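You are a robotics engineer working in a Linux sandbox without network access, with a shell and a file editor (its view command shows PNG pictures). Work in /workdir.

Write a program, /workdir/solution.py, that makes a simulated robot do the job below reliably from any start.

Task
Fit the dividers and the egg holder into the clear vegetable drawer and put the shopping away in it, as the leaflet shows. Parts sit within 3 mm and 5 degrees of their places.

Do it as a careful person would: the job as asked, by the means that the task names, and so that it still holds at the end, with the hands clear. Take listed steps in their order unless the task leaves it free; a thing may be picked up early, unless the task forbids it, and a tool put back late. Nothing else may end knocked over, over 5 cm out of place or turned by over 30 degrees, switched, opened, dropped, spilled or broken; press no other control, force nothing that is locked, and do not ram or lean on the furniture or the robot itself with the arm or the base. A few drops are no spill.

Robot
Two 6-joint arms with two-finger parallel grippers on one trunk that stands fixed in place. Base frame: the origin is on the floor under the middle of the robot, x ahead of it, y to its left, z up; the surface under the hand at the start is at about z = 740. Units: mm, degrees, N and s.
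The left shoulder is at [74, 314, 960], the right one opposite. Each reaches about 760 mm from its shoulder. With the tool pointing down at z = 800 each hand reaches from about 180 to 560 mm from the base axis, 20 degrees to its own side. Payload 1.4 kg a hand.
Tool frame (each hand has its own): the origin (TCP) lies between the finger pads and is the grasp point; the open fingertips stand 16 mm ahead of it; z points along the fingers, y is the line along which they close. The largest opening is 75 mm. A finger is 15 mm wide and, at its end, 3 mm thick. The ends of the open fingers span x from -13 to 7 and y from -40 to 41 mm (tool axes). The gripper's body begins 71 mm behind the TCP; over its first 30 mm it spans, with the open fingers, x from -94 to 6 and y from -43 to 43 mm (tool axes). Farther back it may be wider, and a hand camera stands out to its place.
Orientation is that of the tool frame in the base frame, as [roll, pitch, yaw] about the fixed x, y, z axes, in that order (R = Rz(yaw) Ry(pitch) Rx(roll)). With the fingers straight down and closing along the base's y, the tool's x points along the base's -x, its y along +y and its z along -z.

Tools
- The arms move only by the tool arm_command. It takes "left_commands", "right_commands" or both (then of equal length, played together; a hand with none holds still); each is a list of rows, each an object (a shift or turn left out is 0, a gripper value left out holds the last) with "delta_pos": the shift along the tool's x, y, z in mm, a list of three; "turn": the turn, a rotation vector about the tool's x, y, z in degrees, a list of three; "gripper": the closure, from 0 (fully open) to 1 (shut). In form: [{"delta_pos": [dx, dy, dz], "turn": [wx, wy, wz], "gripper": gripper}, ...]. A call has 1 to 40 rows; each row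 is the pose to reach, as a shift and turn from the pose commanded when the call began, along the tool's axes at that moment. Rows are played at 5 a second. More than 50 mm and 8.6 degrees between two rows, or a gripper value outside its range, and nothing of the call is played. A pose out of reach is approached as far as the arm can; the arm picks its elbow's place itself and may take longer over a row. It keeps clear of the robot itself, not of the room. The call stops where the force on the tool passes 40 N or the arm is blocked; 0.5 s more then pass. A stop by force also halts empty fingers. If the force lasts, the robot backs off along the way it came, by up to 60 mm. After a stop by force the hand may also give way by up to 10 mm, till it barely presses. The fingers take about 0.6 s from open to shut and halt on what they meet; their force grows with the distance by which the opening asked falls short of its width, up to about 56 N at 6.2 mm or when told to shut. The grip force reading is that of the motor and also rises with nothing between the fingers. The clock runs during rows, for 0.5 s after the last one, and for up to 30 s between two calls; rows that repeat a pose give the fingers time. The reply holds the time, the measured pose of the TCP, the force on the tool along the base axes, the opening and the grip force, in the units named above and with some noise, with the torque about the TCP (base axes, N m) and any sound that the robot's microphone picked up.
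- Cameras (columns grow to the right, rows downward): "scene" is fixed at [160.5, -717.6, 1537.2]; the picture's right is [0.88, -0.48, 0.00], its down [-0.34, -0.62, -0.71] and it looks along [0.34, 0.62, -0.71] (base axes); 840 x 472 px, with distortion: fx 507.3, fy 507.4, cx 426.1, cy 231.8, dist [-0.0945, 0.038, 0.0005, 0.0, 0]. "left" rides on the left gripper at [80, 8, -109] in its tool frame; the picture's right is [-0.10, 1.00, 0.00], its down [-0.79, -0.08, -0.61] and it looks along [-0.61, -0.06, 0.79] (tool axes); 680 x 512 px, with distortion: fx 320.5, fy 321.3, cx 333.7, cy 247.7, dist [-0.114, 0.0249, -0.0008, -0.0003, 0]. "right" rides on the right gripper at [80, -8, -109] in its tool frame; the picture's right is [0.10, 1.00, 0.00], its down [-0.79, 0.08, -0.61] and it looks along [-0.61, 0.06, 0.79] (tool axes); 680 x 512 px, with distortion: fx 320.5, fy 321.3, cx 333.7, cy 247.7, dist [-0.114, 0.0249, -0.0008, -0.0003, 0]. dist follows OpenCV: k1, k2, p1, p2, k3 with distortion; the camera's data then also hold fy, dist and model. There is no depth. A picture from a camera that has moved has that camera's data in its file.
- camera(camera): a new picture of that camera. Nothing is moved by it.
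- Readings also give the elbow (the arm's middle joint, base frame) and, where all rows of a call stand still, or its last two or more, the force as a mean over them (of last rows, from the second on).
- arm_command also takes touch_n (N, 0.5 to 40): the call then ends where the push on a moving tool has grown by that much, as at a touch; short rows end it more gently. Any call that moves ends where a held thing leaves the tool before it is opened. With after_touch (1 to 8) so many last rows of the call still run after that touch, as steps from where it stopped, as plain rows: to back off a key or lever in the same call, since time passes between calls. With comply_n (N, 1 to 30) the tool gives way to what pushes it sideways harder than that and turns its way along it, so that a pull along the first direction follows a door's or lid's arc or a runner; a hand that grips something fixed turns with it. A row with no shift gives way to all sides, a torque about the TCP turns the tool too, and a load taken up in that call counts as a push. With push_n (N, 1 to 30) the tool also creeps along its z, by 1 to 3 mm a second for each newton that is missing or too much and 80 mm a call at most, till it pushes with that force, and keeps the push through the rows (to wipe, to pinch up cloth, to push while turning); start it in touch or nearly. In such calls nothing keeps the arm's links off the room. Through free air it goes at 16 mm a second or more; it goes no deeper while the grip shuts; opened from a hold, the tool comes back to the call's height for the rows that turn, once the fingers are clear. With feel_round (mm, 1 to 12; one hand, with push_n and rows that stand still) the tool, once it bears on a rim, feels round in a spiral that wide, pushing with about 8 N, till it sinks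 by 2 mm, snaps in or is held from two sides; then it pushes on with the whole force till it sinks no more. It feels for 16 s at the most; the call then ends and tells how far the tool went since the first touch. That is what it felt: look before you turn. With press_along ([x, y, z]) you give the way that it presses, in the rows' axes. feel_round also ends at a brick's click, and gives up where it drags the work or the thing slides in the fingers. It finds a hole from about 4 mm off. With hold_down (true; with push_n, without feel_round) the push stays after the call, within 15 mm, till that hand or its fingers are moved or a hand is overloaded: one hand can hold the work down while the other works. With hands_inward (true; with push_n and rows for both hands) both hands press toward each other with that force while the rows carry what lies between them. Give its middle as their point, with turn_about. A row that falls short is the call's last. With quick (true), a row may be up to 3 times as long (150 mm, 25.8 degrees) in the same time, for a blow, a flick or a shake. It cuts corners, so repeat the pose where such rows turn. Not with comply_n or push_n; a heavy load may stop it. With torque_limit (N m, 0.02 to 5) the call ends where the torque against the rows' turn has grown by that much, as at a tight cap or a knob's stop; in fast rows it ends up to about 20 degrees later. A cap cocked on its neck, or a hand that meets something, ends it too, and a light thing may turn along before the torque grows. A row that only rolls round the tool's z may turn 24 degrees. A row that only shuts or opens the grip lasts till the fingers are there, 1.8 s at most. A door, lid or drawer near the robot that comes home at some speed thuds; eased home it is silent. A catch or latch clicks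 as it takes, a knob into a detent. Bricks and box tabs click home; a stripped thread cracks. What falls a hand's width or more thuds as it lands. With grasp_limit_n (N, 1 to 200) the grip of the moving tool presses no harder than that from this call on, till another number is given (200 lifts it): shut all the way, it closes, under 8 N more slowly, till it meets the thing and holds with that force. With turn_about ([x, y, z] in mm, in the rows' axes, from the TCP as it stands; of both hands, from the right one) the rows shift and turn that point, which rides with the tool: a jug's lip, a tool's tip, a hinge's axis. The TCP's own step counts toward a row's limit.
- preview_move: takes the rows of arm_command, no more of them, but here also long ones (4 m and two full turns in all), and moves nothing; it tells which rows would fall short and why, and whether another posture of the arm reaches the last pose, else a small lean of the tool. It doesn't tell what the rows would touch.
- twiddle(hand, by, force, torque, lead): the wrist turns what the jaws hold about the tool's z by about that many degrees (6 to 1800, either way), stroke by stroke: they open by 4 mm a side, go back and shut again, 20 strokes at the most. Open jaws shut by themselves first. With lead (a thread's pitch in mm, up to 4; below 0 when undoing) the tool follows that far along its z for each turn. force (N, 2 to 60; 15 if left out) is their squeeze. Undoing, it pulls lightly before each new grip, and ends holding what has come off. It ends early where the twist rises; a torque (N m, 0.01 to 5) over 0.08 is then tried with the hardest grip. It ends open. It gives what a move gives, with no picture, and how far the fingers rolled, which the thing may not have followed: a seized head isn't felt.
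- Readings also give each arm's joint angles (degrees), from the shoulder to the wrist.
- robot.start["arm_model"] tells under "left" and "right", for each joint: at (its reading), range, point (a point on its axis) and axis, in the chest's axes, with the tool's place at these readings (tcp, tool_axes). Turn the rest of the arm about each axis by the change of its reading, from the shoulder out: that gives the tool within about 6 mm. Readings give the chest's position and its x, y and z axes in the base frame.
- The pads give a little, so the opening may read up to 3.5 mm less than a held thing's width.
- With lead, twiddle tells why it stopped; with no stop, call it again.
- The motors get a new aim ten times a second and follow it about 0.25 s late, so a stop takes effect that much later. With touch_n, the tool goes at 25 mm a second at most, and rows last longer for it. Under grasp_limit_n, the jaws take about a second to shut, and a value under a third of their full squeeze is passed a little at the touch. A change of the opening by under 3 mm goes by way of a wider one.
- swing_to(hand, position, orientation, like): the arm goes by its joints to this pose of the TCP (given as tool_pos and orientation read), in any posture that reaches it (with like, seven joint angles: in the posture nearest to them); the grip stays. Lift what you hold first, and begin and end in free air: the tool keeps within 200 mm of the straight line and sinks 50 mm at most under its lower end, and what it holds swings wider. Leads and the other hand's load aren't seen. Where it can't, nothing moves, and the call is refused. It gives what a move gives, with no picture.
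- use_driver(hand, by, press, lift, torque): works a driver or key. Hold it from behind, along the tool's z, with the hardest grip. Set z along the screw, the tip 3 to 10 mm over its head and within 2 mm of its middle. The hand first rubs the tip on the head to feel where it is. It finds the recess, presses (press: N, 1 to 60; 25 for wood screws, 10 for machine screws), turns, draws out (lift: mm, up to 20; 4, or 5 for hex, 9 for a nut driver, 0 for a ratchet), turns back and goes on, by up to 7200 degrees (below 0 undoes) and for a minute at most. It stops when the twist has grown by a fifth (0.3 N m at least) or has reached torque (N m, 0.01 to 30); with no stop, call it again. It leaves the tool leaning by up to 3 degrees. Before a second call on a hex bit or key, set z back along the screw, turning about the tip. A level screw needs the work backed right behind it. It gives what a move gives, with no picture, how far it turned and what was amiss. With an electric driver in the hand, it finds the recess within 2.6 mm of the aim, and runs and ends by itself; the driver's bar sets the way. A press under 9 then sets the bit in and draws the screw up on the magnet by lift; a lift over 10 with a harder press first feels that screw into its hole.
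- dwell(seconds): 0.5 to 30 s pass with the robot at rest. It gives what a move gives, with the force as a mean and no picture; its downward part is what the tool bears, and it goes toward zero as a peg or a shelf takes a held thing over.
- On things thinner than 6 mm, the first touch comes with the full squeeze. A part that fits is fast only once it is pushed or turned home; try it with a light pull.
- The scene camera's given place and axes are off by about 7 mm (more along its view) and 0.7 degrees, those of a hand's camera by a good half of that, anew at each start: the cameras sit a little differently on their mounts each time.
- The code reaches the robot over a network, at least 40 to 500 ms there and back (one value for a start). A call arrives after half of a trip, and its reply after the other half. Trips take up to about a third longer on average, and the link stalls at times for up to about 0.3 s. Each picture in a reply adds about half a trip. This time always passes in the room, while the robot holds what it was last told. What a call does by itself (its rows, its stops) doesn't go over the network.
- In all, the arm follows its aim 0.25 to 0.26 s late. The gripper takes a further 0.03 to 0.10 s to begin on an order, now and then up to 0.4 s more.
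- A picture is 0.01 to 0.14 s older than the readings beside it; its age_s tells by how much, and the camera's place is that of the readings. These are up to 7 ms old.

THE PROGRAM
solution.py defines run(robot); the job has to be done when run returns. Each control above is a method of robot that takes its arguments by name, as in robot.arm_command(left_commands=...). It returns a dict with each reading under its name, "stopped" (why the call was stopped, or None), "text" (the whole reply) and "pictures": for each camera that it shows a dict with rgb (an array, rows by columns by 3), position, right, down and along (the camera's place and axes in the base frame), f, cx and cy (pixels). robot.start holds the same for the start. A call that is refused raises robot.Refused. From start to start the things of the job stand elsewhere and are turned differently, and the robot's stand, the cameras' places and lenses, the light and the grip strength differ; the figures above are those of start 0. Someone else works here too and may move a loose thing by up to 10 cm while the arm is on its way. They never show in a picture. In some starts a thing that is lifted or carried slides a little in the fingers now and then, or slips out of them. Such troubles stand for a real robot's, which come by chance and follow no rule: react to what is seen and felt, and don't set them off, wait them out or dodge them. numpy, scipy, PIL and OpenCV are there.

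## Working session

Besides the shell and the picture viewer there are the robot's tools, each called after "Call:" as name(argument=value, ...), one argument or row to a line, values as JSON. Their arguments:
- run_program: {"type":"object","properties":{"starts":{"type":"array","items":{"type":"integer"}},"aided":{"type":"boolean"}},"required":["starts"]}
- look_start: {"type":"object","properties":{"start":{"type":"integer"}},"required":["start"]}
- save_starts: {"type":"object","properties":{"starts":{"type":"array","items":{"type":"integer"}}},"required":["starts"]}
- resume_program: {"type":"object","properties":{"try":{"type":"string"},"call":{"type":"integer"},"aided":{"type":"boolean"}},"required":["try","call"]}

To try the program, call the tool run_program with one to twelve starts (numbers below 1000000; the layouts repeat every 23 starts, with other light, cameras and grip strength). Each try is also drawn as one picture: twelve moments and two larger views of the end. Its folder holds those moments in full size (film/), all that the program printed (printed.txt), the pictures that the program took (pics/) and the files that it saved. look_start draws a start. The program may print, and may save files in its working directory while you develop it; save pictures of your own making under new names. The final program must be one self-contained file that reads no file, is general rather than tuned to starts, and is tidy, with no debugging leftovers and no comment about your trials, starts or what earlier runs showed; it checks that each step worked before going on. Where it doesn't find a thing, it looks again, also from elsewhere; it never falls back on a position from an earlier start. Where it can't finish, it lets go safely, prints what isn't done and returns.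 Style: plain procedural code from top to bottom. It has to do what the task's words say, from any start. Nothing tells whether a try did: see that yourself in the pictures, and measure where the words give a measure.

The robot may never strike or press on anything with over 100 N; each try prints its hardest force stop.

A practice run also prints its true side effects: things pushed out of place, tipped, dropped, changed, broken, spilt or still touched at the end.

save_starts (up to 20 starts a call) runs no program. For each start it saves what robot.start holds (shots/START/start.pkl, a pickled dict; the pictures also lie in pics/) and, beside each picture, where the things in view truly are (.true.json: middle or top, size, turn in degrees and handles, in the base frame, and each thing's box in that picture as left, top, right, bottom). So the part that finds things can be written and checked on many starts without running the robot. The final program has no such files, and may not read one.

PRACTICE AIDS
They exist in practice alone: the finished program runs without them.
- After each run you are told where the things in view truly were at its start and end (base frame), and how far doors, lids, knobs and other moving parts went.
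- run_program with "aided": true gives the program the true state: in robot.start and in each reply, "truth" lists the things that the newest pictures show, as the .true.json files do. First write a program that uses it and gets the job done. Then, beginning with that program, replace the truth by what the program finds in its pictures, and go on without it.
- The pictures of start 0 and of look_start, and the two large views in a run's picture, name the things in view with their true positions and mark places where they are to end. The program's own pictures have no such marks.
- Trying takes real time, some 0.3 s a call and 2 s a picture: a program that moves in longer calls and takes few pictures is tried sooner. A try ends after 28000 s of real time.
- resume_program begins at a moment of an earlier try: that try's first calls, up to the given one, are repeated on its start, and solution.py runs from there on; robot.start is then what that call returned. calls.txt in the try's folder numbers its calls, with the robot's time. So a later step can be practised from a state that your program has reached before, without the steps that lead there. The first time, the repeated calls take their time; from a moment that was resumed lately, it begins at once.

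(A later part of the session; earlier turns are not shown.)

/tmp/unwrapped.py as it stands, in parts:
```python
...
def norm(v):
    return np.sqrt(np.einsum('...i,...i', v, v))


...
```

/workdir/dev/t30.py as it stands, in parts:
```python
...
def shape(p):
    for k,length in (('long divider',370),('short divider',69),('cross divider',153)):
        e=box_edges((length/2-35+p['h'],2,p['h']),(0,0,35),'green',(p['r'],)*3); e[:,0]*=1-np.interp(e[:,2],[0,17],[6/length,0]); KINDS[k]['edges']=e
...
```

```bash
cd /workdir && cat dev/ends.py
```

```text
# python3 dev/ends.py RUN -> view/a.png: last review pictures (left-hand and right-hand) of each start
import sys,glob,cv2,os,numpy as np
ims=[]
for d in sorted(glob.glob('/workdir/runs/%s_start*'%sys.argv[1])):
    fs=sorted((f for f in glob.glob(d+"/pics/*") if f.endswith("g")),key=lambda f:int(os.path.basename(f).split("_")[0]))
    r=[f for f in fs if 'right' in f][-int(sys.argv[2]) if len(sys.argv)>2 else -1]
    im=cv2.imread(r)[:300]; im=cv2.resize(im,None,fx=.8,fy=.8,interpolation=cv2.INTER_AREA); cv2.putText(im,d.split('start')[1],(5,20),0,.7,(255,255,0),2); ims.append(im)
while len(ims)%3: ims.append(0*ims[0])
cv2.imwrite('/workdir/view/a.png',np.vstack([np.hstack(ims[i:i+3]) for i in range(0,len(ims),3)]))
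```

```bash
cd /workdir && ls runs/040_start229 runs/040_start229/film | head -50; grep -rl "divider" runs/040_start229 | head; tail -5 runs/040_start229/printed.txt
```

```text
runs/040_start229:
calls.txt
film
film.png
pics
printed.txt
solution.py

runs/040_start229/film:
00_0s.png
01_36s.png
02_75s.png
03_167s.png
04_232s.png
05_327s.png
06_457s.png
07_628s.png
08_818s.png
09_1041s.png
10_1217s.png
11_1386s.png
runs/040_start229/solution.py
setback with the egg: the left arm stopped: stopped in row 9 (left hand): the held thing left the tool; the commanded pose is now the measured one
setback with the mandarin: the right arm stopped: stopped in row 6 (right hand): the held thing left the tool; the commanded pose is now the measured one
everything is in its place
```

View /workdir/runs/040_start229/film.png

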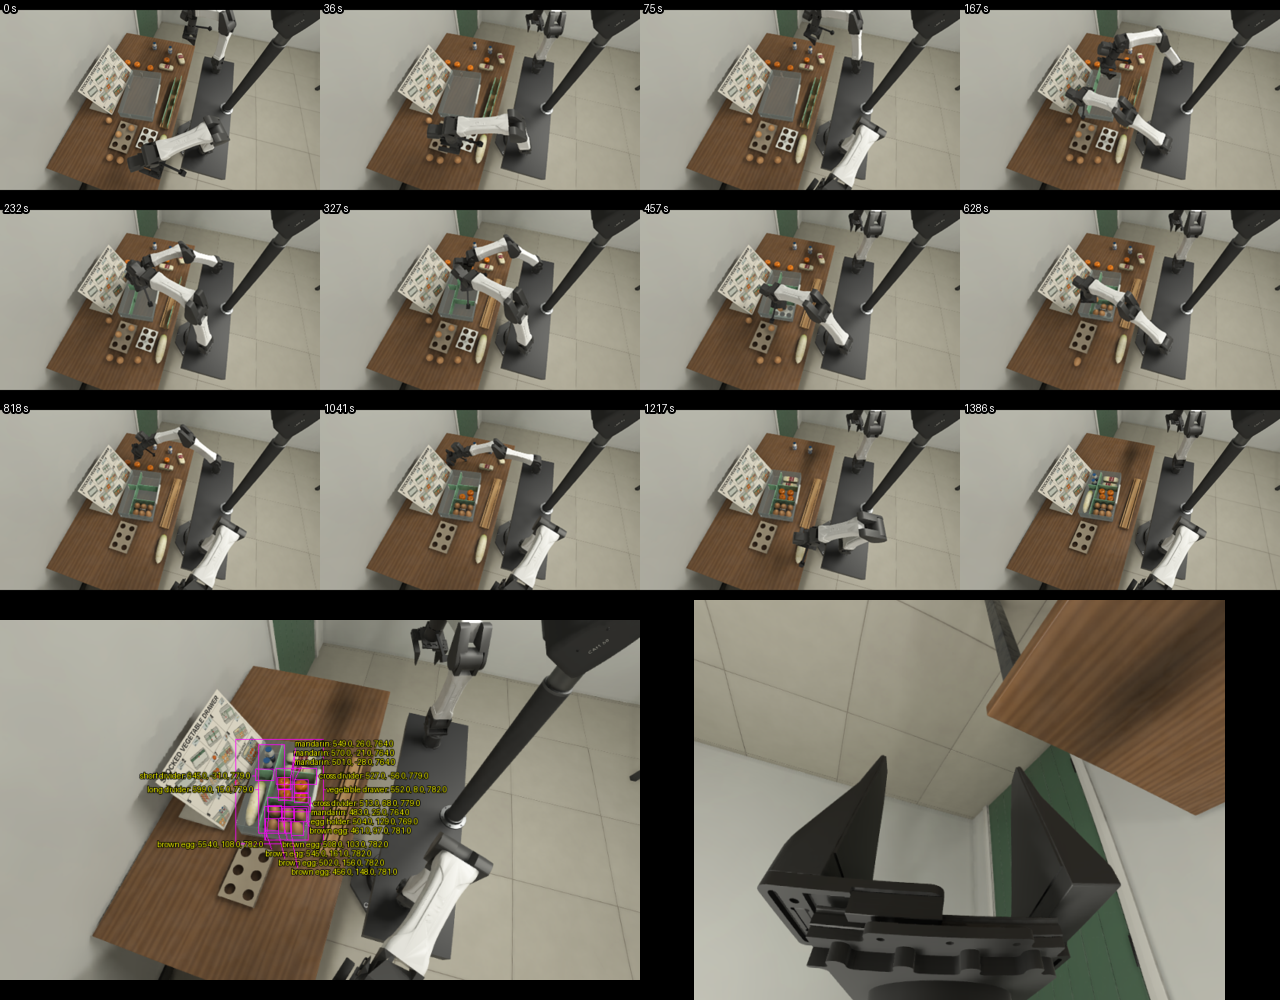

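```bash
cd /workdir && python -c "
import cv2
print(cv2.imread('runs/040_start229/film.png').shape)"; for d in runs/040_*; do echo $d $(wc -l < $d/calls.txt); tail -1 $d/calls.txt | cut -c1-200; done
```

```text
(1000, 1280, 3)
runs/040_start229 782
782 1385.5 s arm_command
runs/040_start230 622
622 1029.5 s arm_command
runs/040_start231 965
965 1638.9 s arm_command
runs/040_start233 685
685 1240.7 s arm_command
runs/040_start234 1089
1089 1930.3 s arm_command
runs/040_start235 808
808 1403.7 s arm_command
runs/040_start236 880
880 1450.3 s arm_command
runs/040_start238 677
677 1064.0 s arm_command
runs/040_start239 693
693 1109.0 s arm_command
runs/040_start240 812
812 1278.6 s arm_command
```

```bash
cd /workdir && python - <<'E'
import cv2,glob,numpy as np
ds=sorted(glob.glob('runs/040_start*'))
for k in range(0,10,2):
    ims=[]
    for d in ds[k:k+2]:
        im=cv2.imread(d+'/film.png')[600:1000,0:640]
        y=(im[...,2].astype(int)>170)&(im[...,1].astype(int)>170)&(im[...,0]<70)
        ys,xs=np.nonzero(y)
        c=im[max(ys.min()-6,0):ys.max()+6,max(xs.min()-6,0):xs.max()+6]
        c=cv2.resize(c,None,fx=4,fy=4,interpolation=cv2.INTER_CUBIC)
        cv2.putText(c,d[-3:],(5,30),0,1,(255,0,0),2)
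        ims.append(c)
    w=max(i.shape[1] for i in ims)
    out=np.vstack([np.pad(i,((0,6),(0,w-i.shape[1]),(0,0))) for i in ims])
    cv2.imwrite('view/lab%d.png'%(k//2),out); print(out.shape)
E
```

```text
(1148, 1212, 3)
(1072, 1268, 3)
(1024, 1412, 3)
(1016, 1344, 3)
(1076, 1236, 3)
```

View /workdir/view/lab0.png

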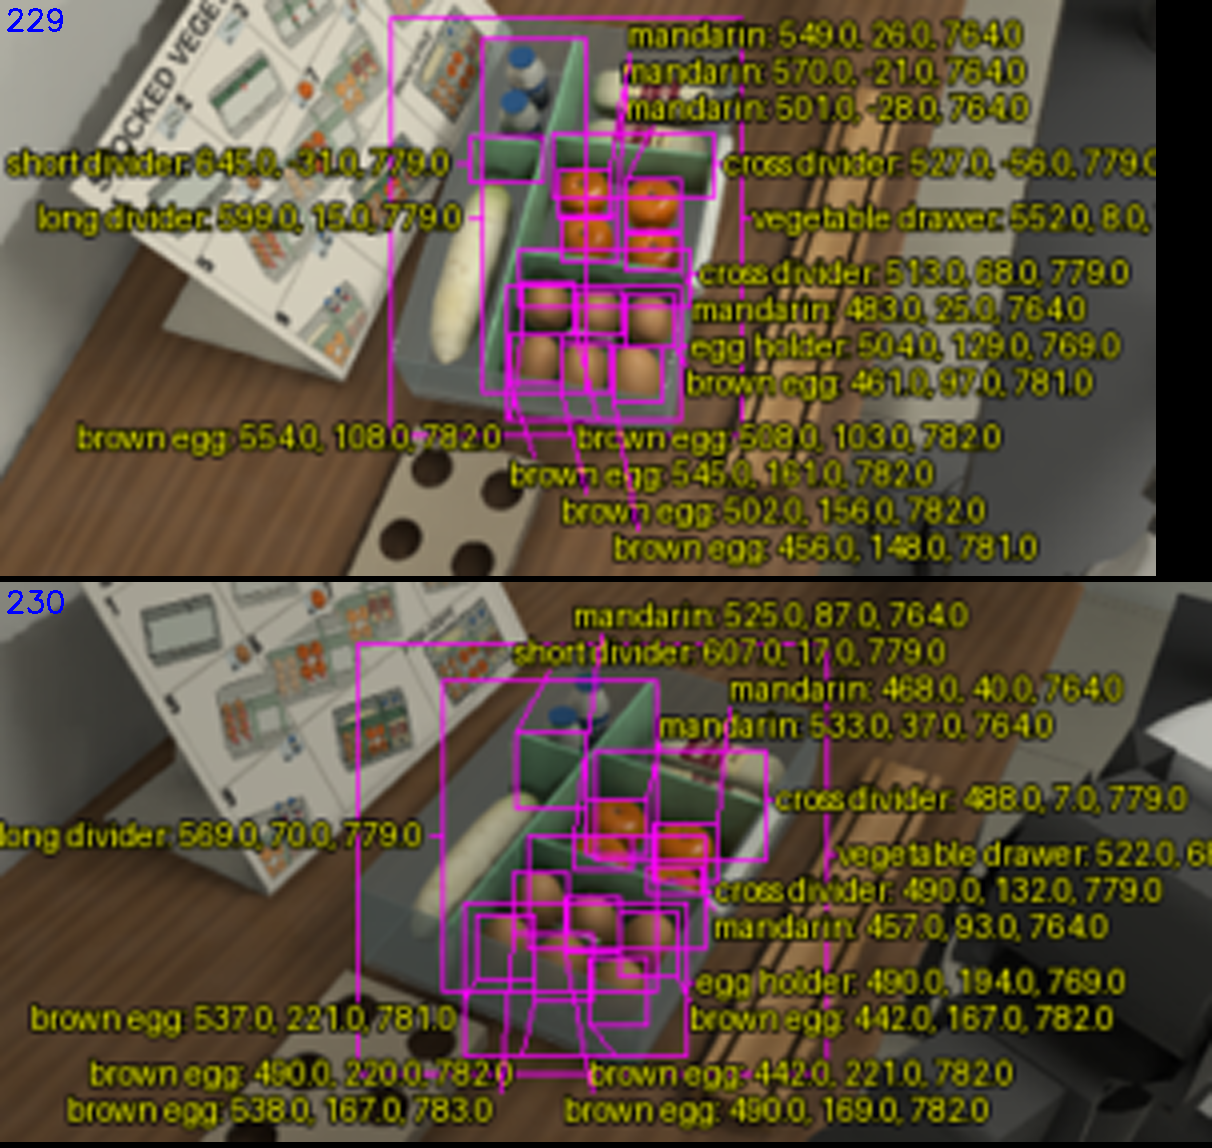

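```bash
cd /workdir && python - <<'E'
import cv2,glob,numpy as np
ds=sorted(glob.glob('runs/040_start*'))
for k in range(0,10,2):
    ims=[]
    for d in ds[k:k+2]:
        im=cv2.imread(d+'/film.png')[600:1000,0:640]
        y=(im[...,2].astype(int)>150)&(im[...,1].astype(int)>150)&(im[...,0]<70)
        ys,xs=np.nonzero(y)
        c=im[max(ys.min()-8,0):ys.max()+8,max(xs.min()-14,0):xs.max()+26]
        c=cv2.resize(c,None,fx=4,fy=4,interpolation=cv2.INTER_CUBIC)
        cv2.putText(c,d[-3:],(5,30),0,1,(255,0,0),2)
        ims.append(c)
    w=max(i.shape[1] for i in ims)
    out=np.vstack([np.pad(i,((0,6),(0,w-i.shape[1]),(0,0))) for i in ims])
    cv2.imwrite('view/lab%d.png'%(k//2),out); print(out.shape)
E
```

```text
(1188, 1448, 3)
(1108, 1468, 3)
(1056, 1536, 3)
(1052, 1484, 3)
(1112, 1444, 3)
```

View /workdir/view/lab0.png

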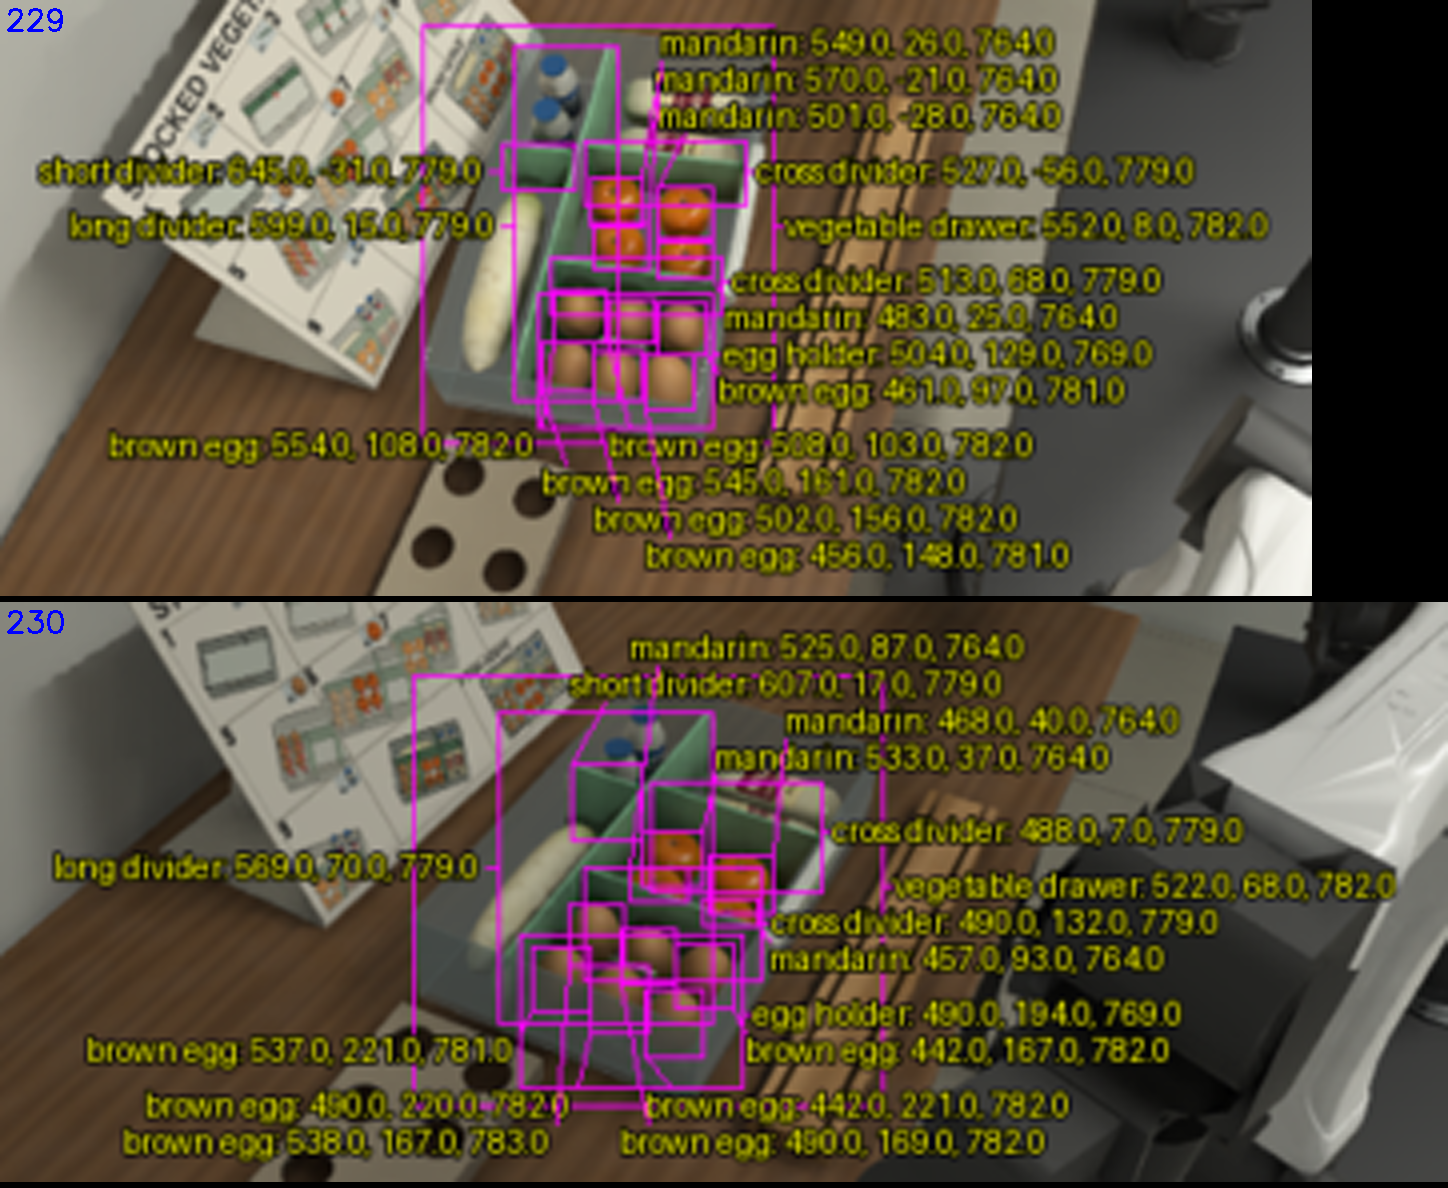

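View /workdir/view/lab1.png

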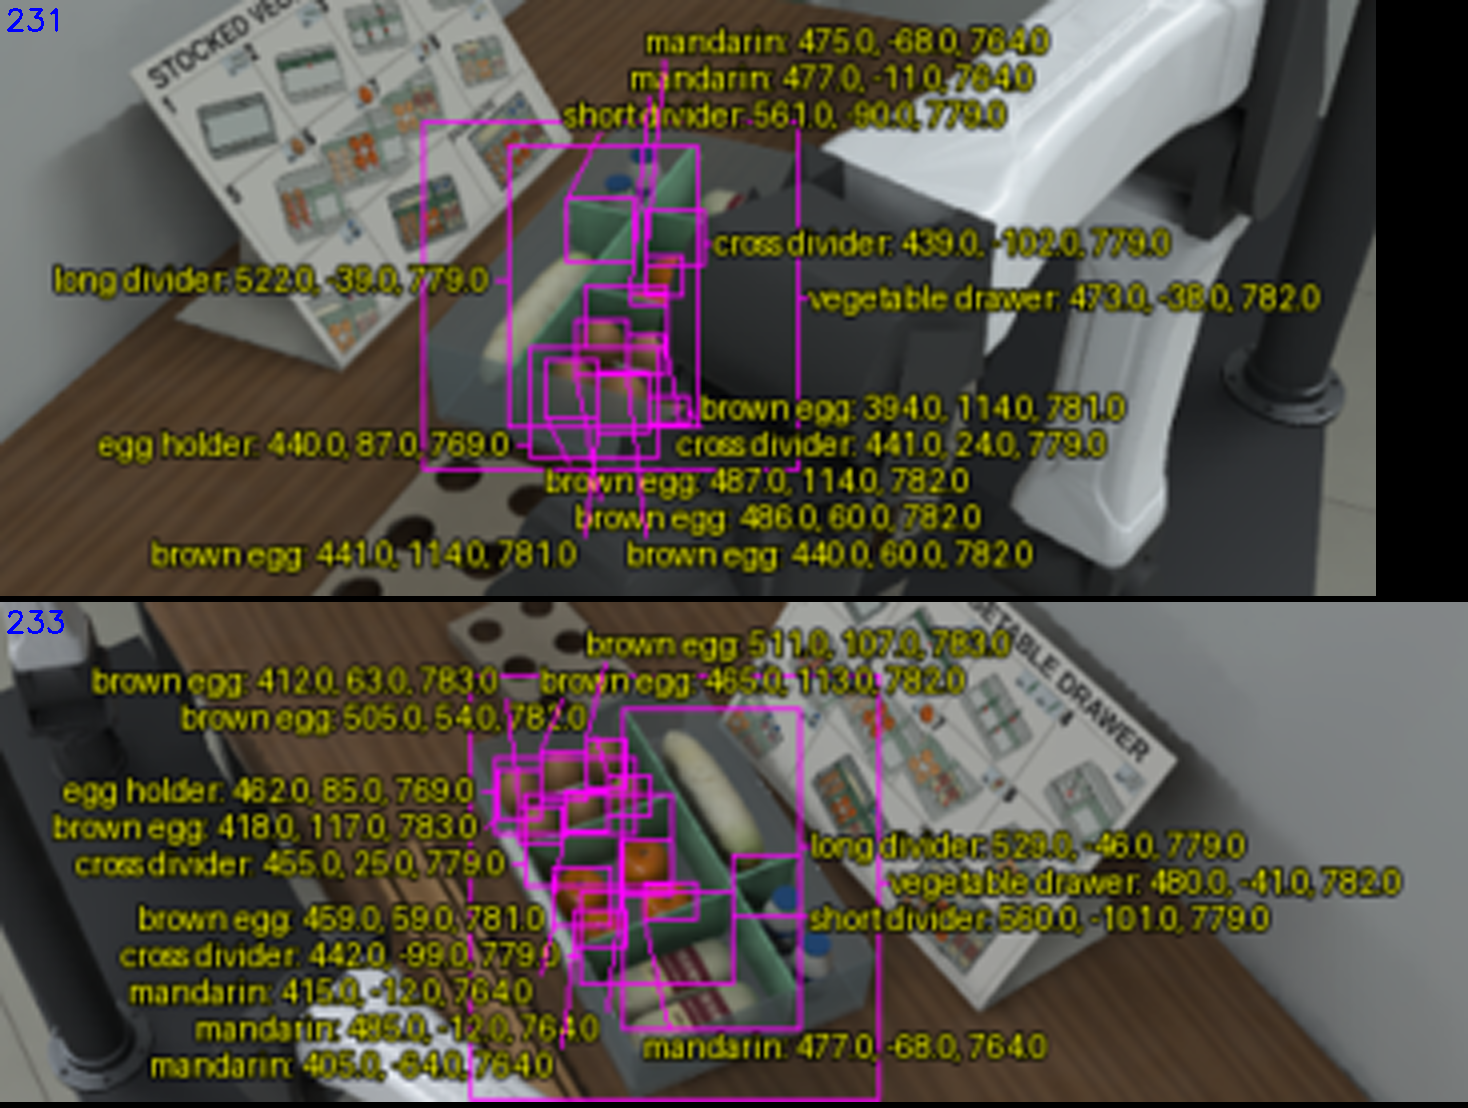

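View /workdir/view/lab2.png

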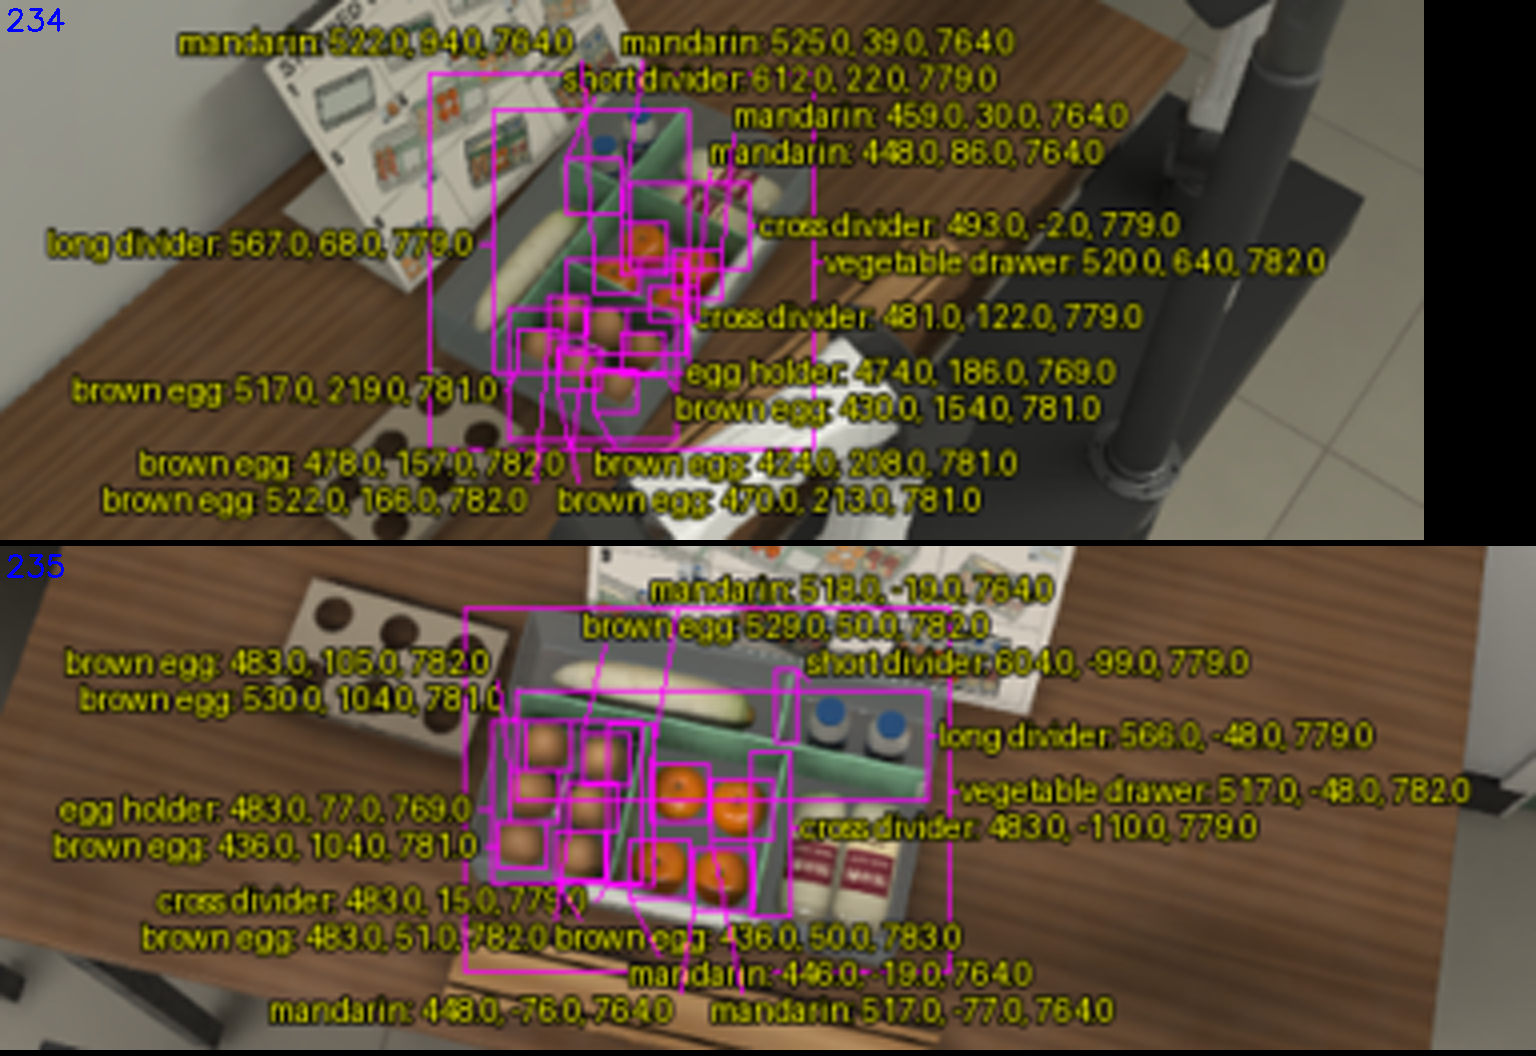

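View /workdir/view/lab3.png

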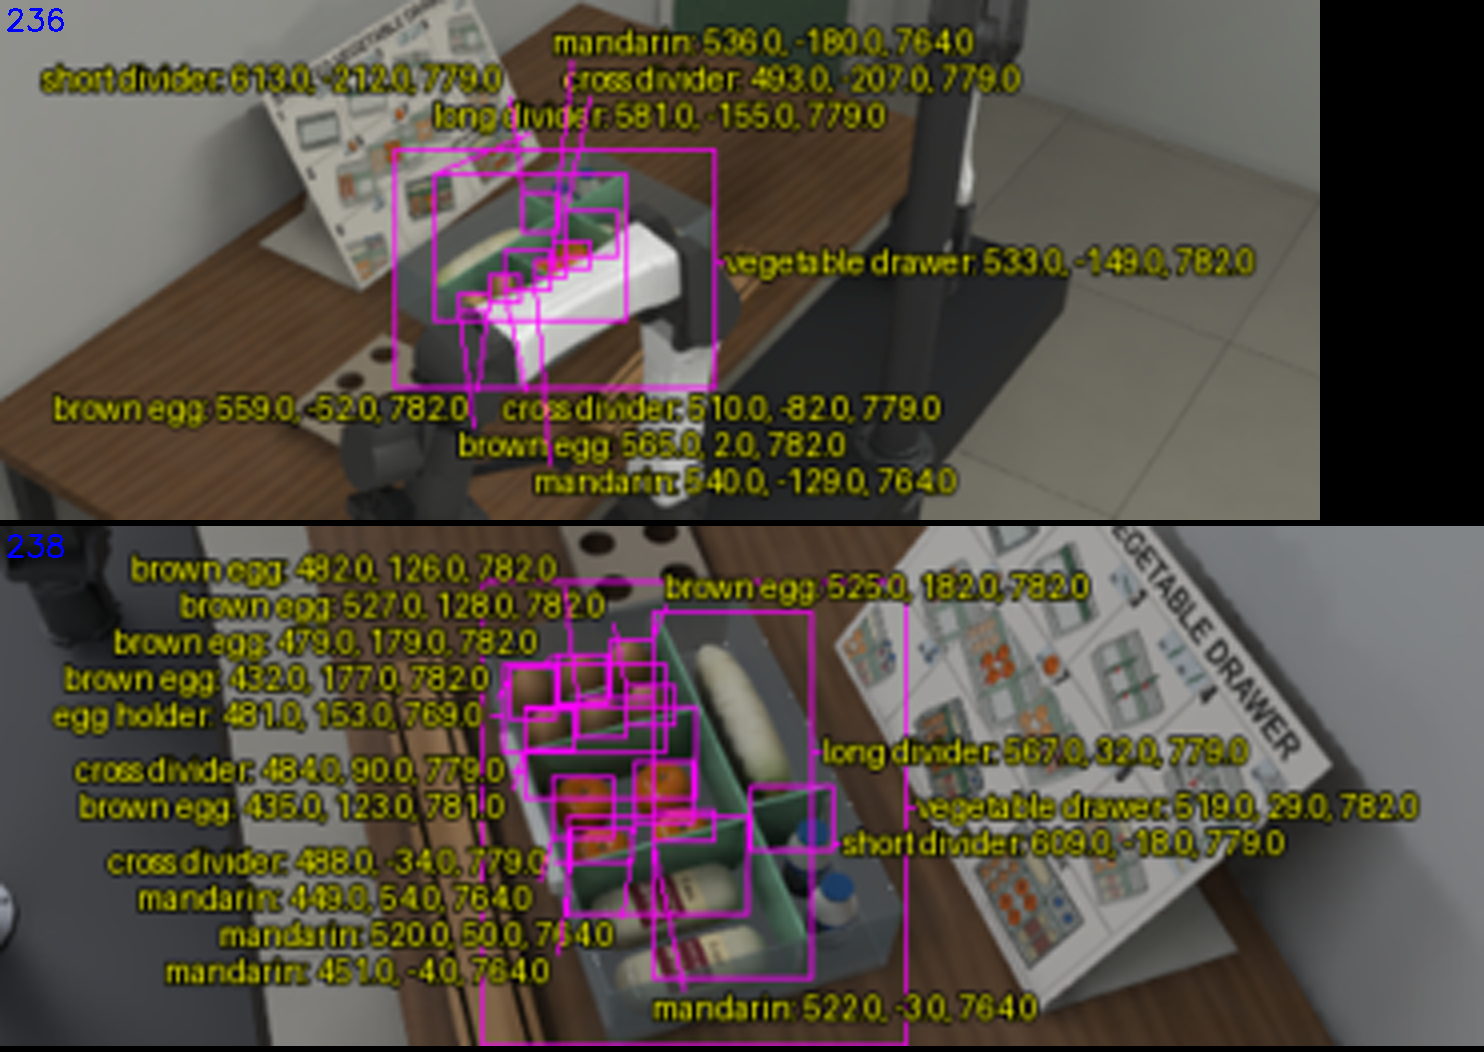

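View /workdir/view/lab4.png

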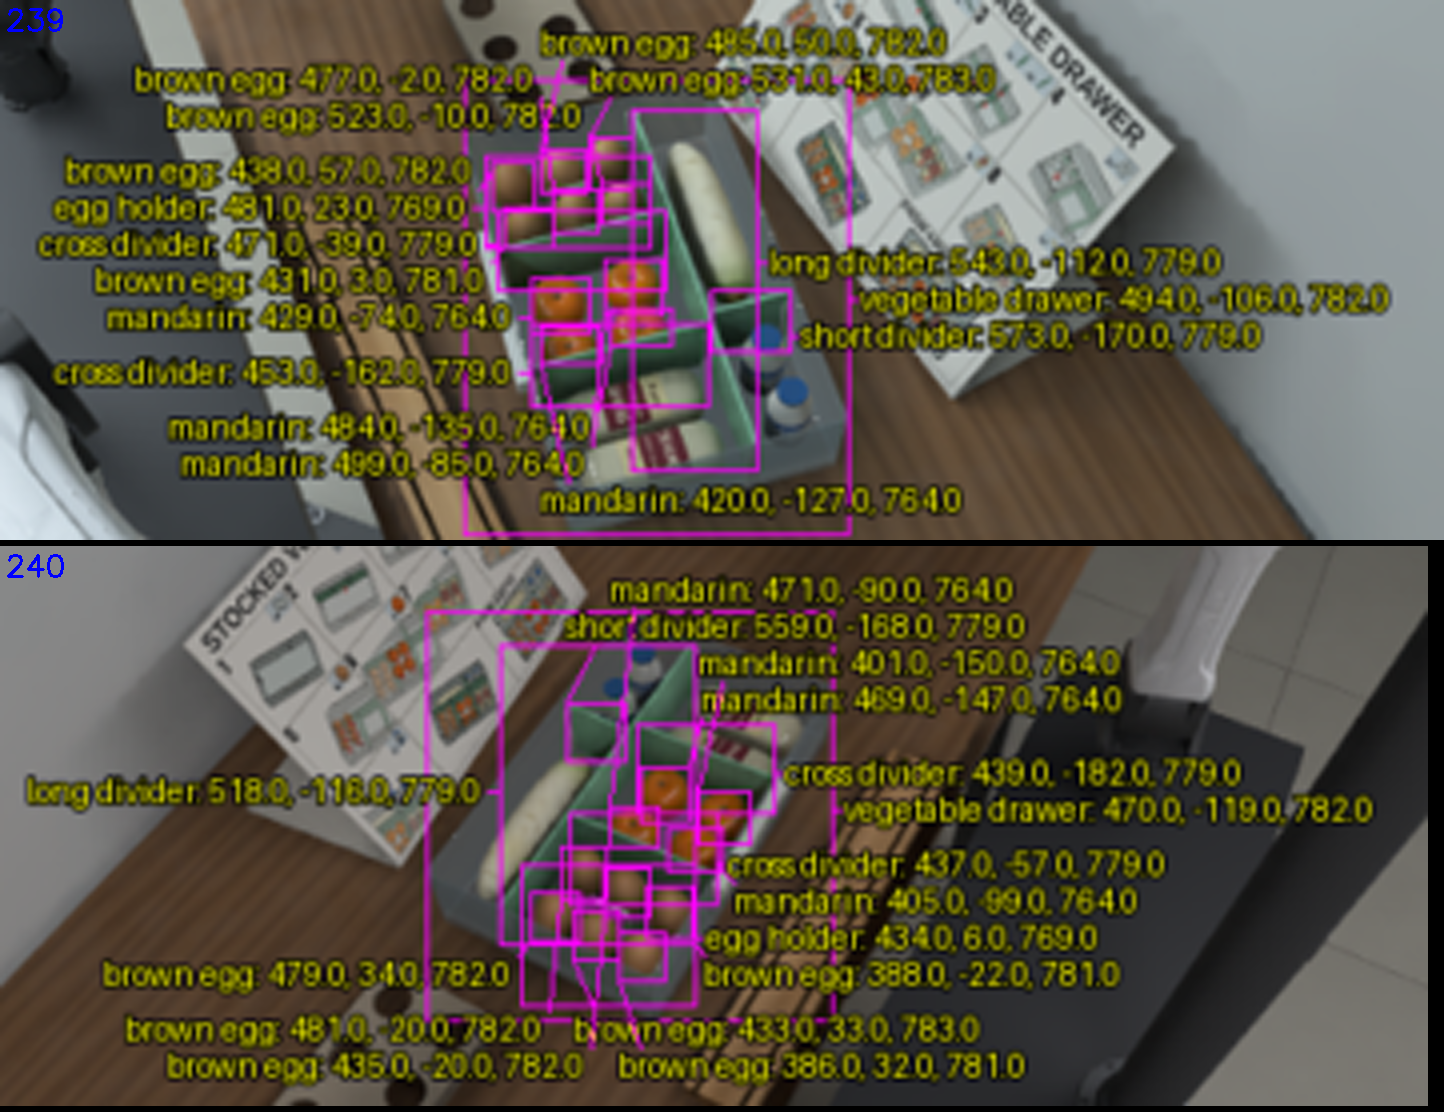

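```bash
cd /workdir && python - <<'E'
import numpy as np
nom=np.array([(48,0),(-32.5,62),(-32.5,-62),(88,-51),(-32.5,125.7)])
T={229:[(552,8),(599,15),(513,68),(527,-56),(645,-31),(504,129)],
230:[(522,68),(569,70),(490,132),(488,7),(607,17),(490,194)],
231:[(473,-38),(522,-39),(441,24),(439,-102),(561,-90),(440,87)],
233:[(480,-41),(529,-46),(455,25),(442,-99),(560,-101),(462,85)],
234:[(520,64),(567,68),(481,122),(493,-2),(612,22),(474,186)],
235:[(517,-48),(566,-48),(483,15),(483,-110),(604,-99),(483,77)],
236:[(533,-149),(581,-155),(510,-82),(493,-207),(613,-212)],
238:[(519,29),(567,32),(484,90),(488,-34),(609,-18),(481,153)],
239:[(494,-106),(543,-112),(471,-39),(453,-162),(573,-170),(481,23)],
240:[(470,-119),(518,-116),(437,-57),(439,-182),(559,-168),(434,6)]}
for s,p in T.items():
    p=np.array(p,float); d=p[1:]-p[0]; n=nom[:len(d)]
    a=np.arctan2((n[:4,0]*d[:4,1]-n[:4,1]*d[:4,0]).sum(),(n[:4]*d[:4]).sum())
    R=np.array([[np.cos(a),-np.sin(a)],[np.sin(a),np.cos(a)]])
    print(s,'turn %5.1f'%np.degrees(a),'off (long, cross, cross, short, holder):',np.round(np.linalg.norm(d@R-n,axis=1),1))
E
```

```text
229 turn   6.8 off (long, cross, cross, short, holder): [1.5 2.4 1.4 1.3 0.9]
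230 turn  -0.7 off (long, cross, cross, short, holder): [2.8 1.6 0.9 2.6 1.1]
231 turn  -0.5 off (long, cross, cross, short, holder): [1.2 0.3 2.5 0.5 1.9]
233 turn  -6.4 off (long, cross, cross, short, holder): [1.4 0.8 1.3 1.8 2.6]
234 turn   5.6 off (long, cross, cross, short, holder): [1.  0.8 1.3 0.6 1.4]
235 turn  -0.2 off (long, cross, cross, short, holder): [1.  1.9 1.3 0.9 2.1]
236 turn  -7.9 off (long, cross, cross, short, holder): [0.7 1.3 1.3 0.4]
238 turn   2.3 off (long, cross, cross, short, holder): [1.1 0.4 1.1 0.4 0.5]
239 turn  -8.6 off (long, cross, cross, short, holder): [1.9 0.9 0.6 0.6 0.4]
240 turn   1.3 off (long, cross, cross, short, holder): [1.9 1.2 0.3 0.2 0.6]
```

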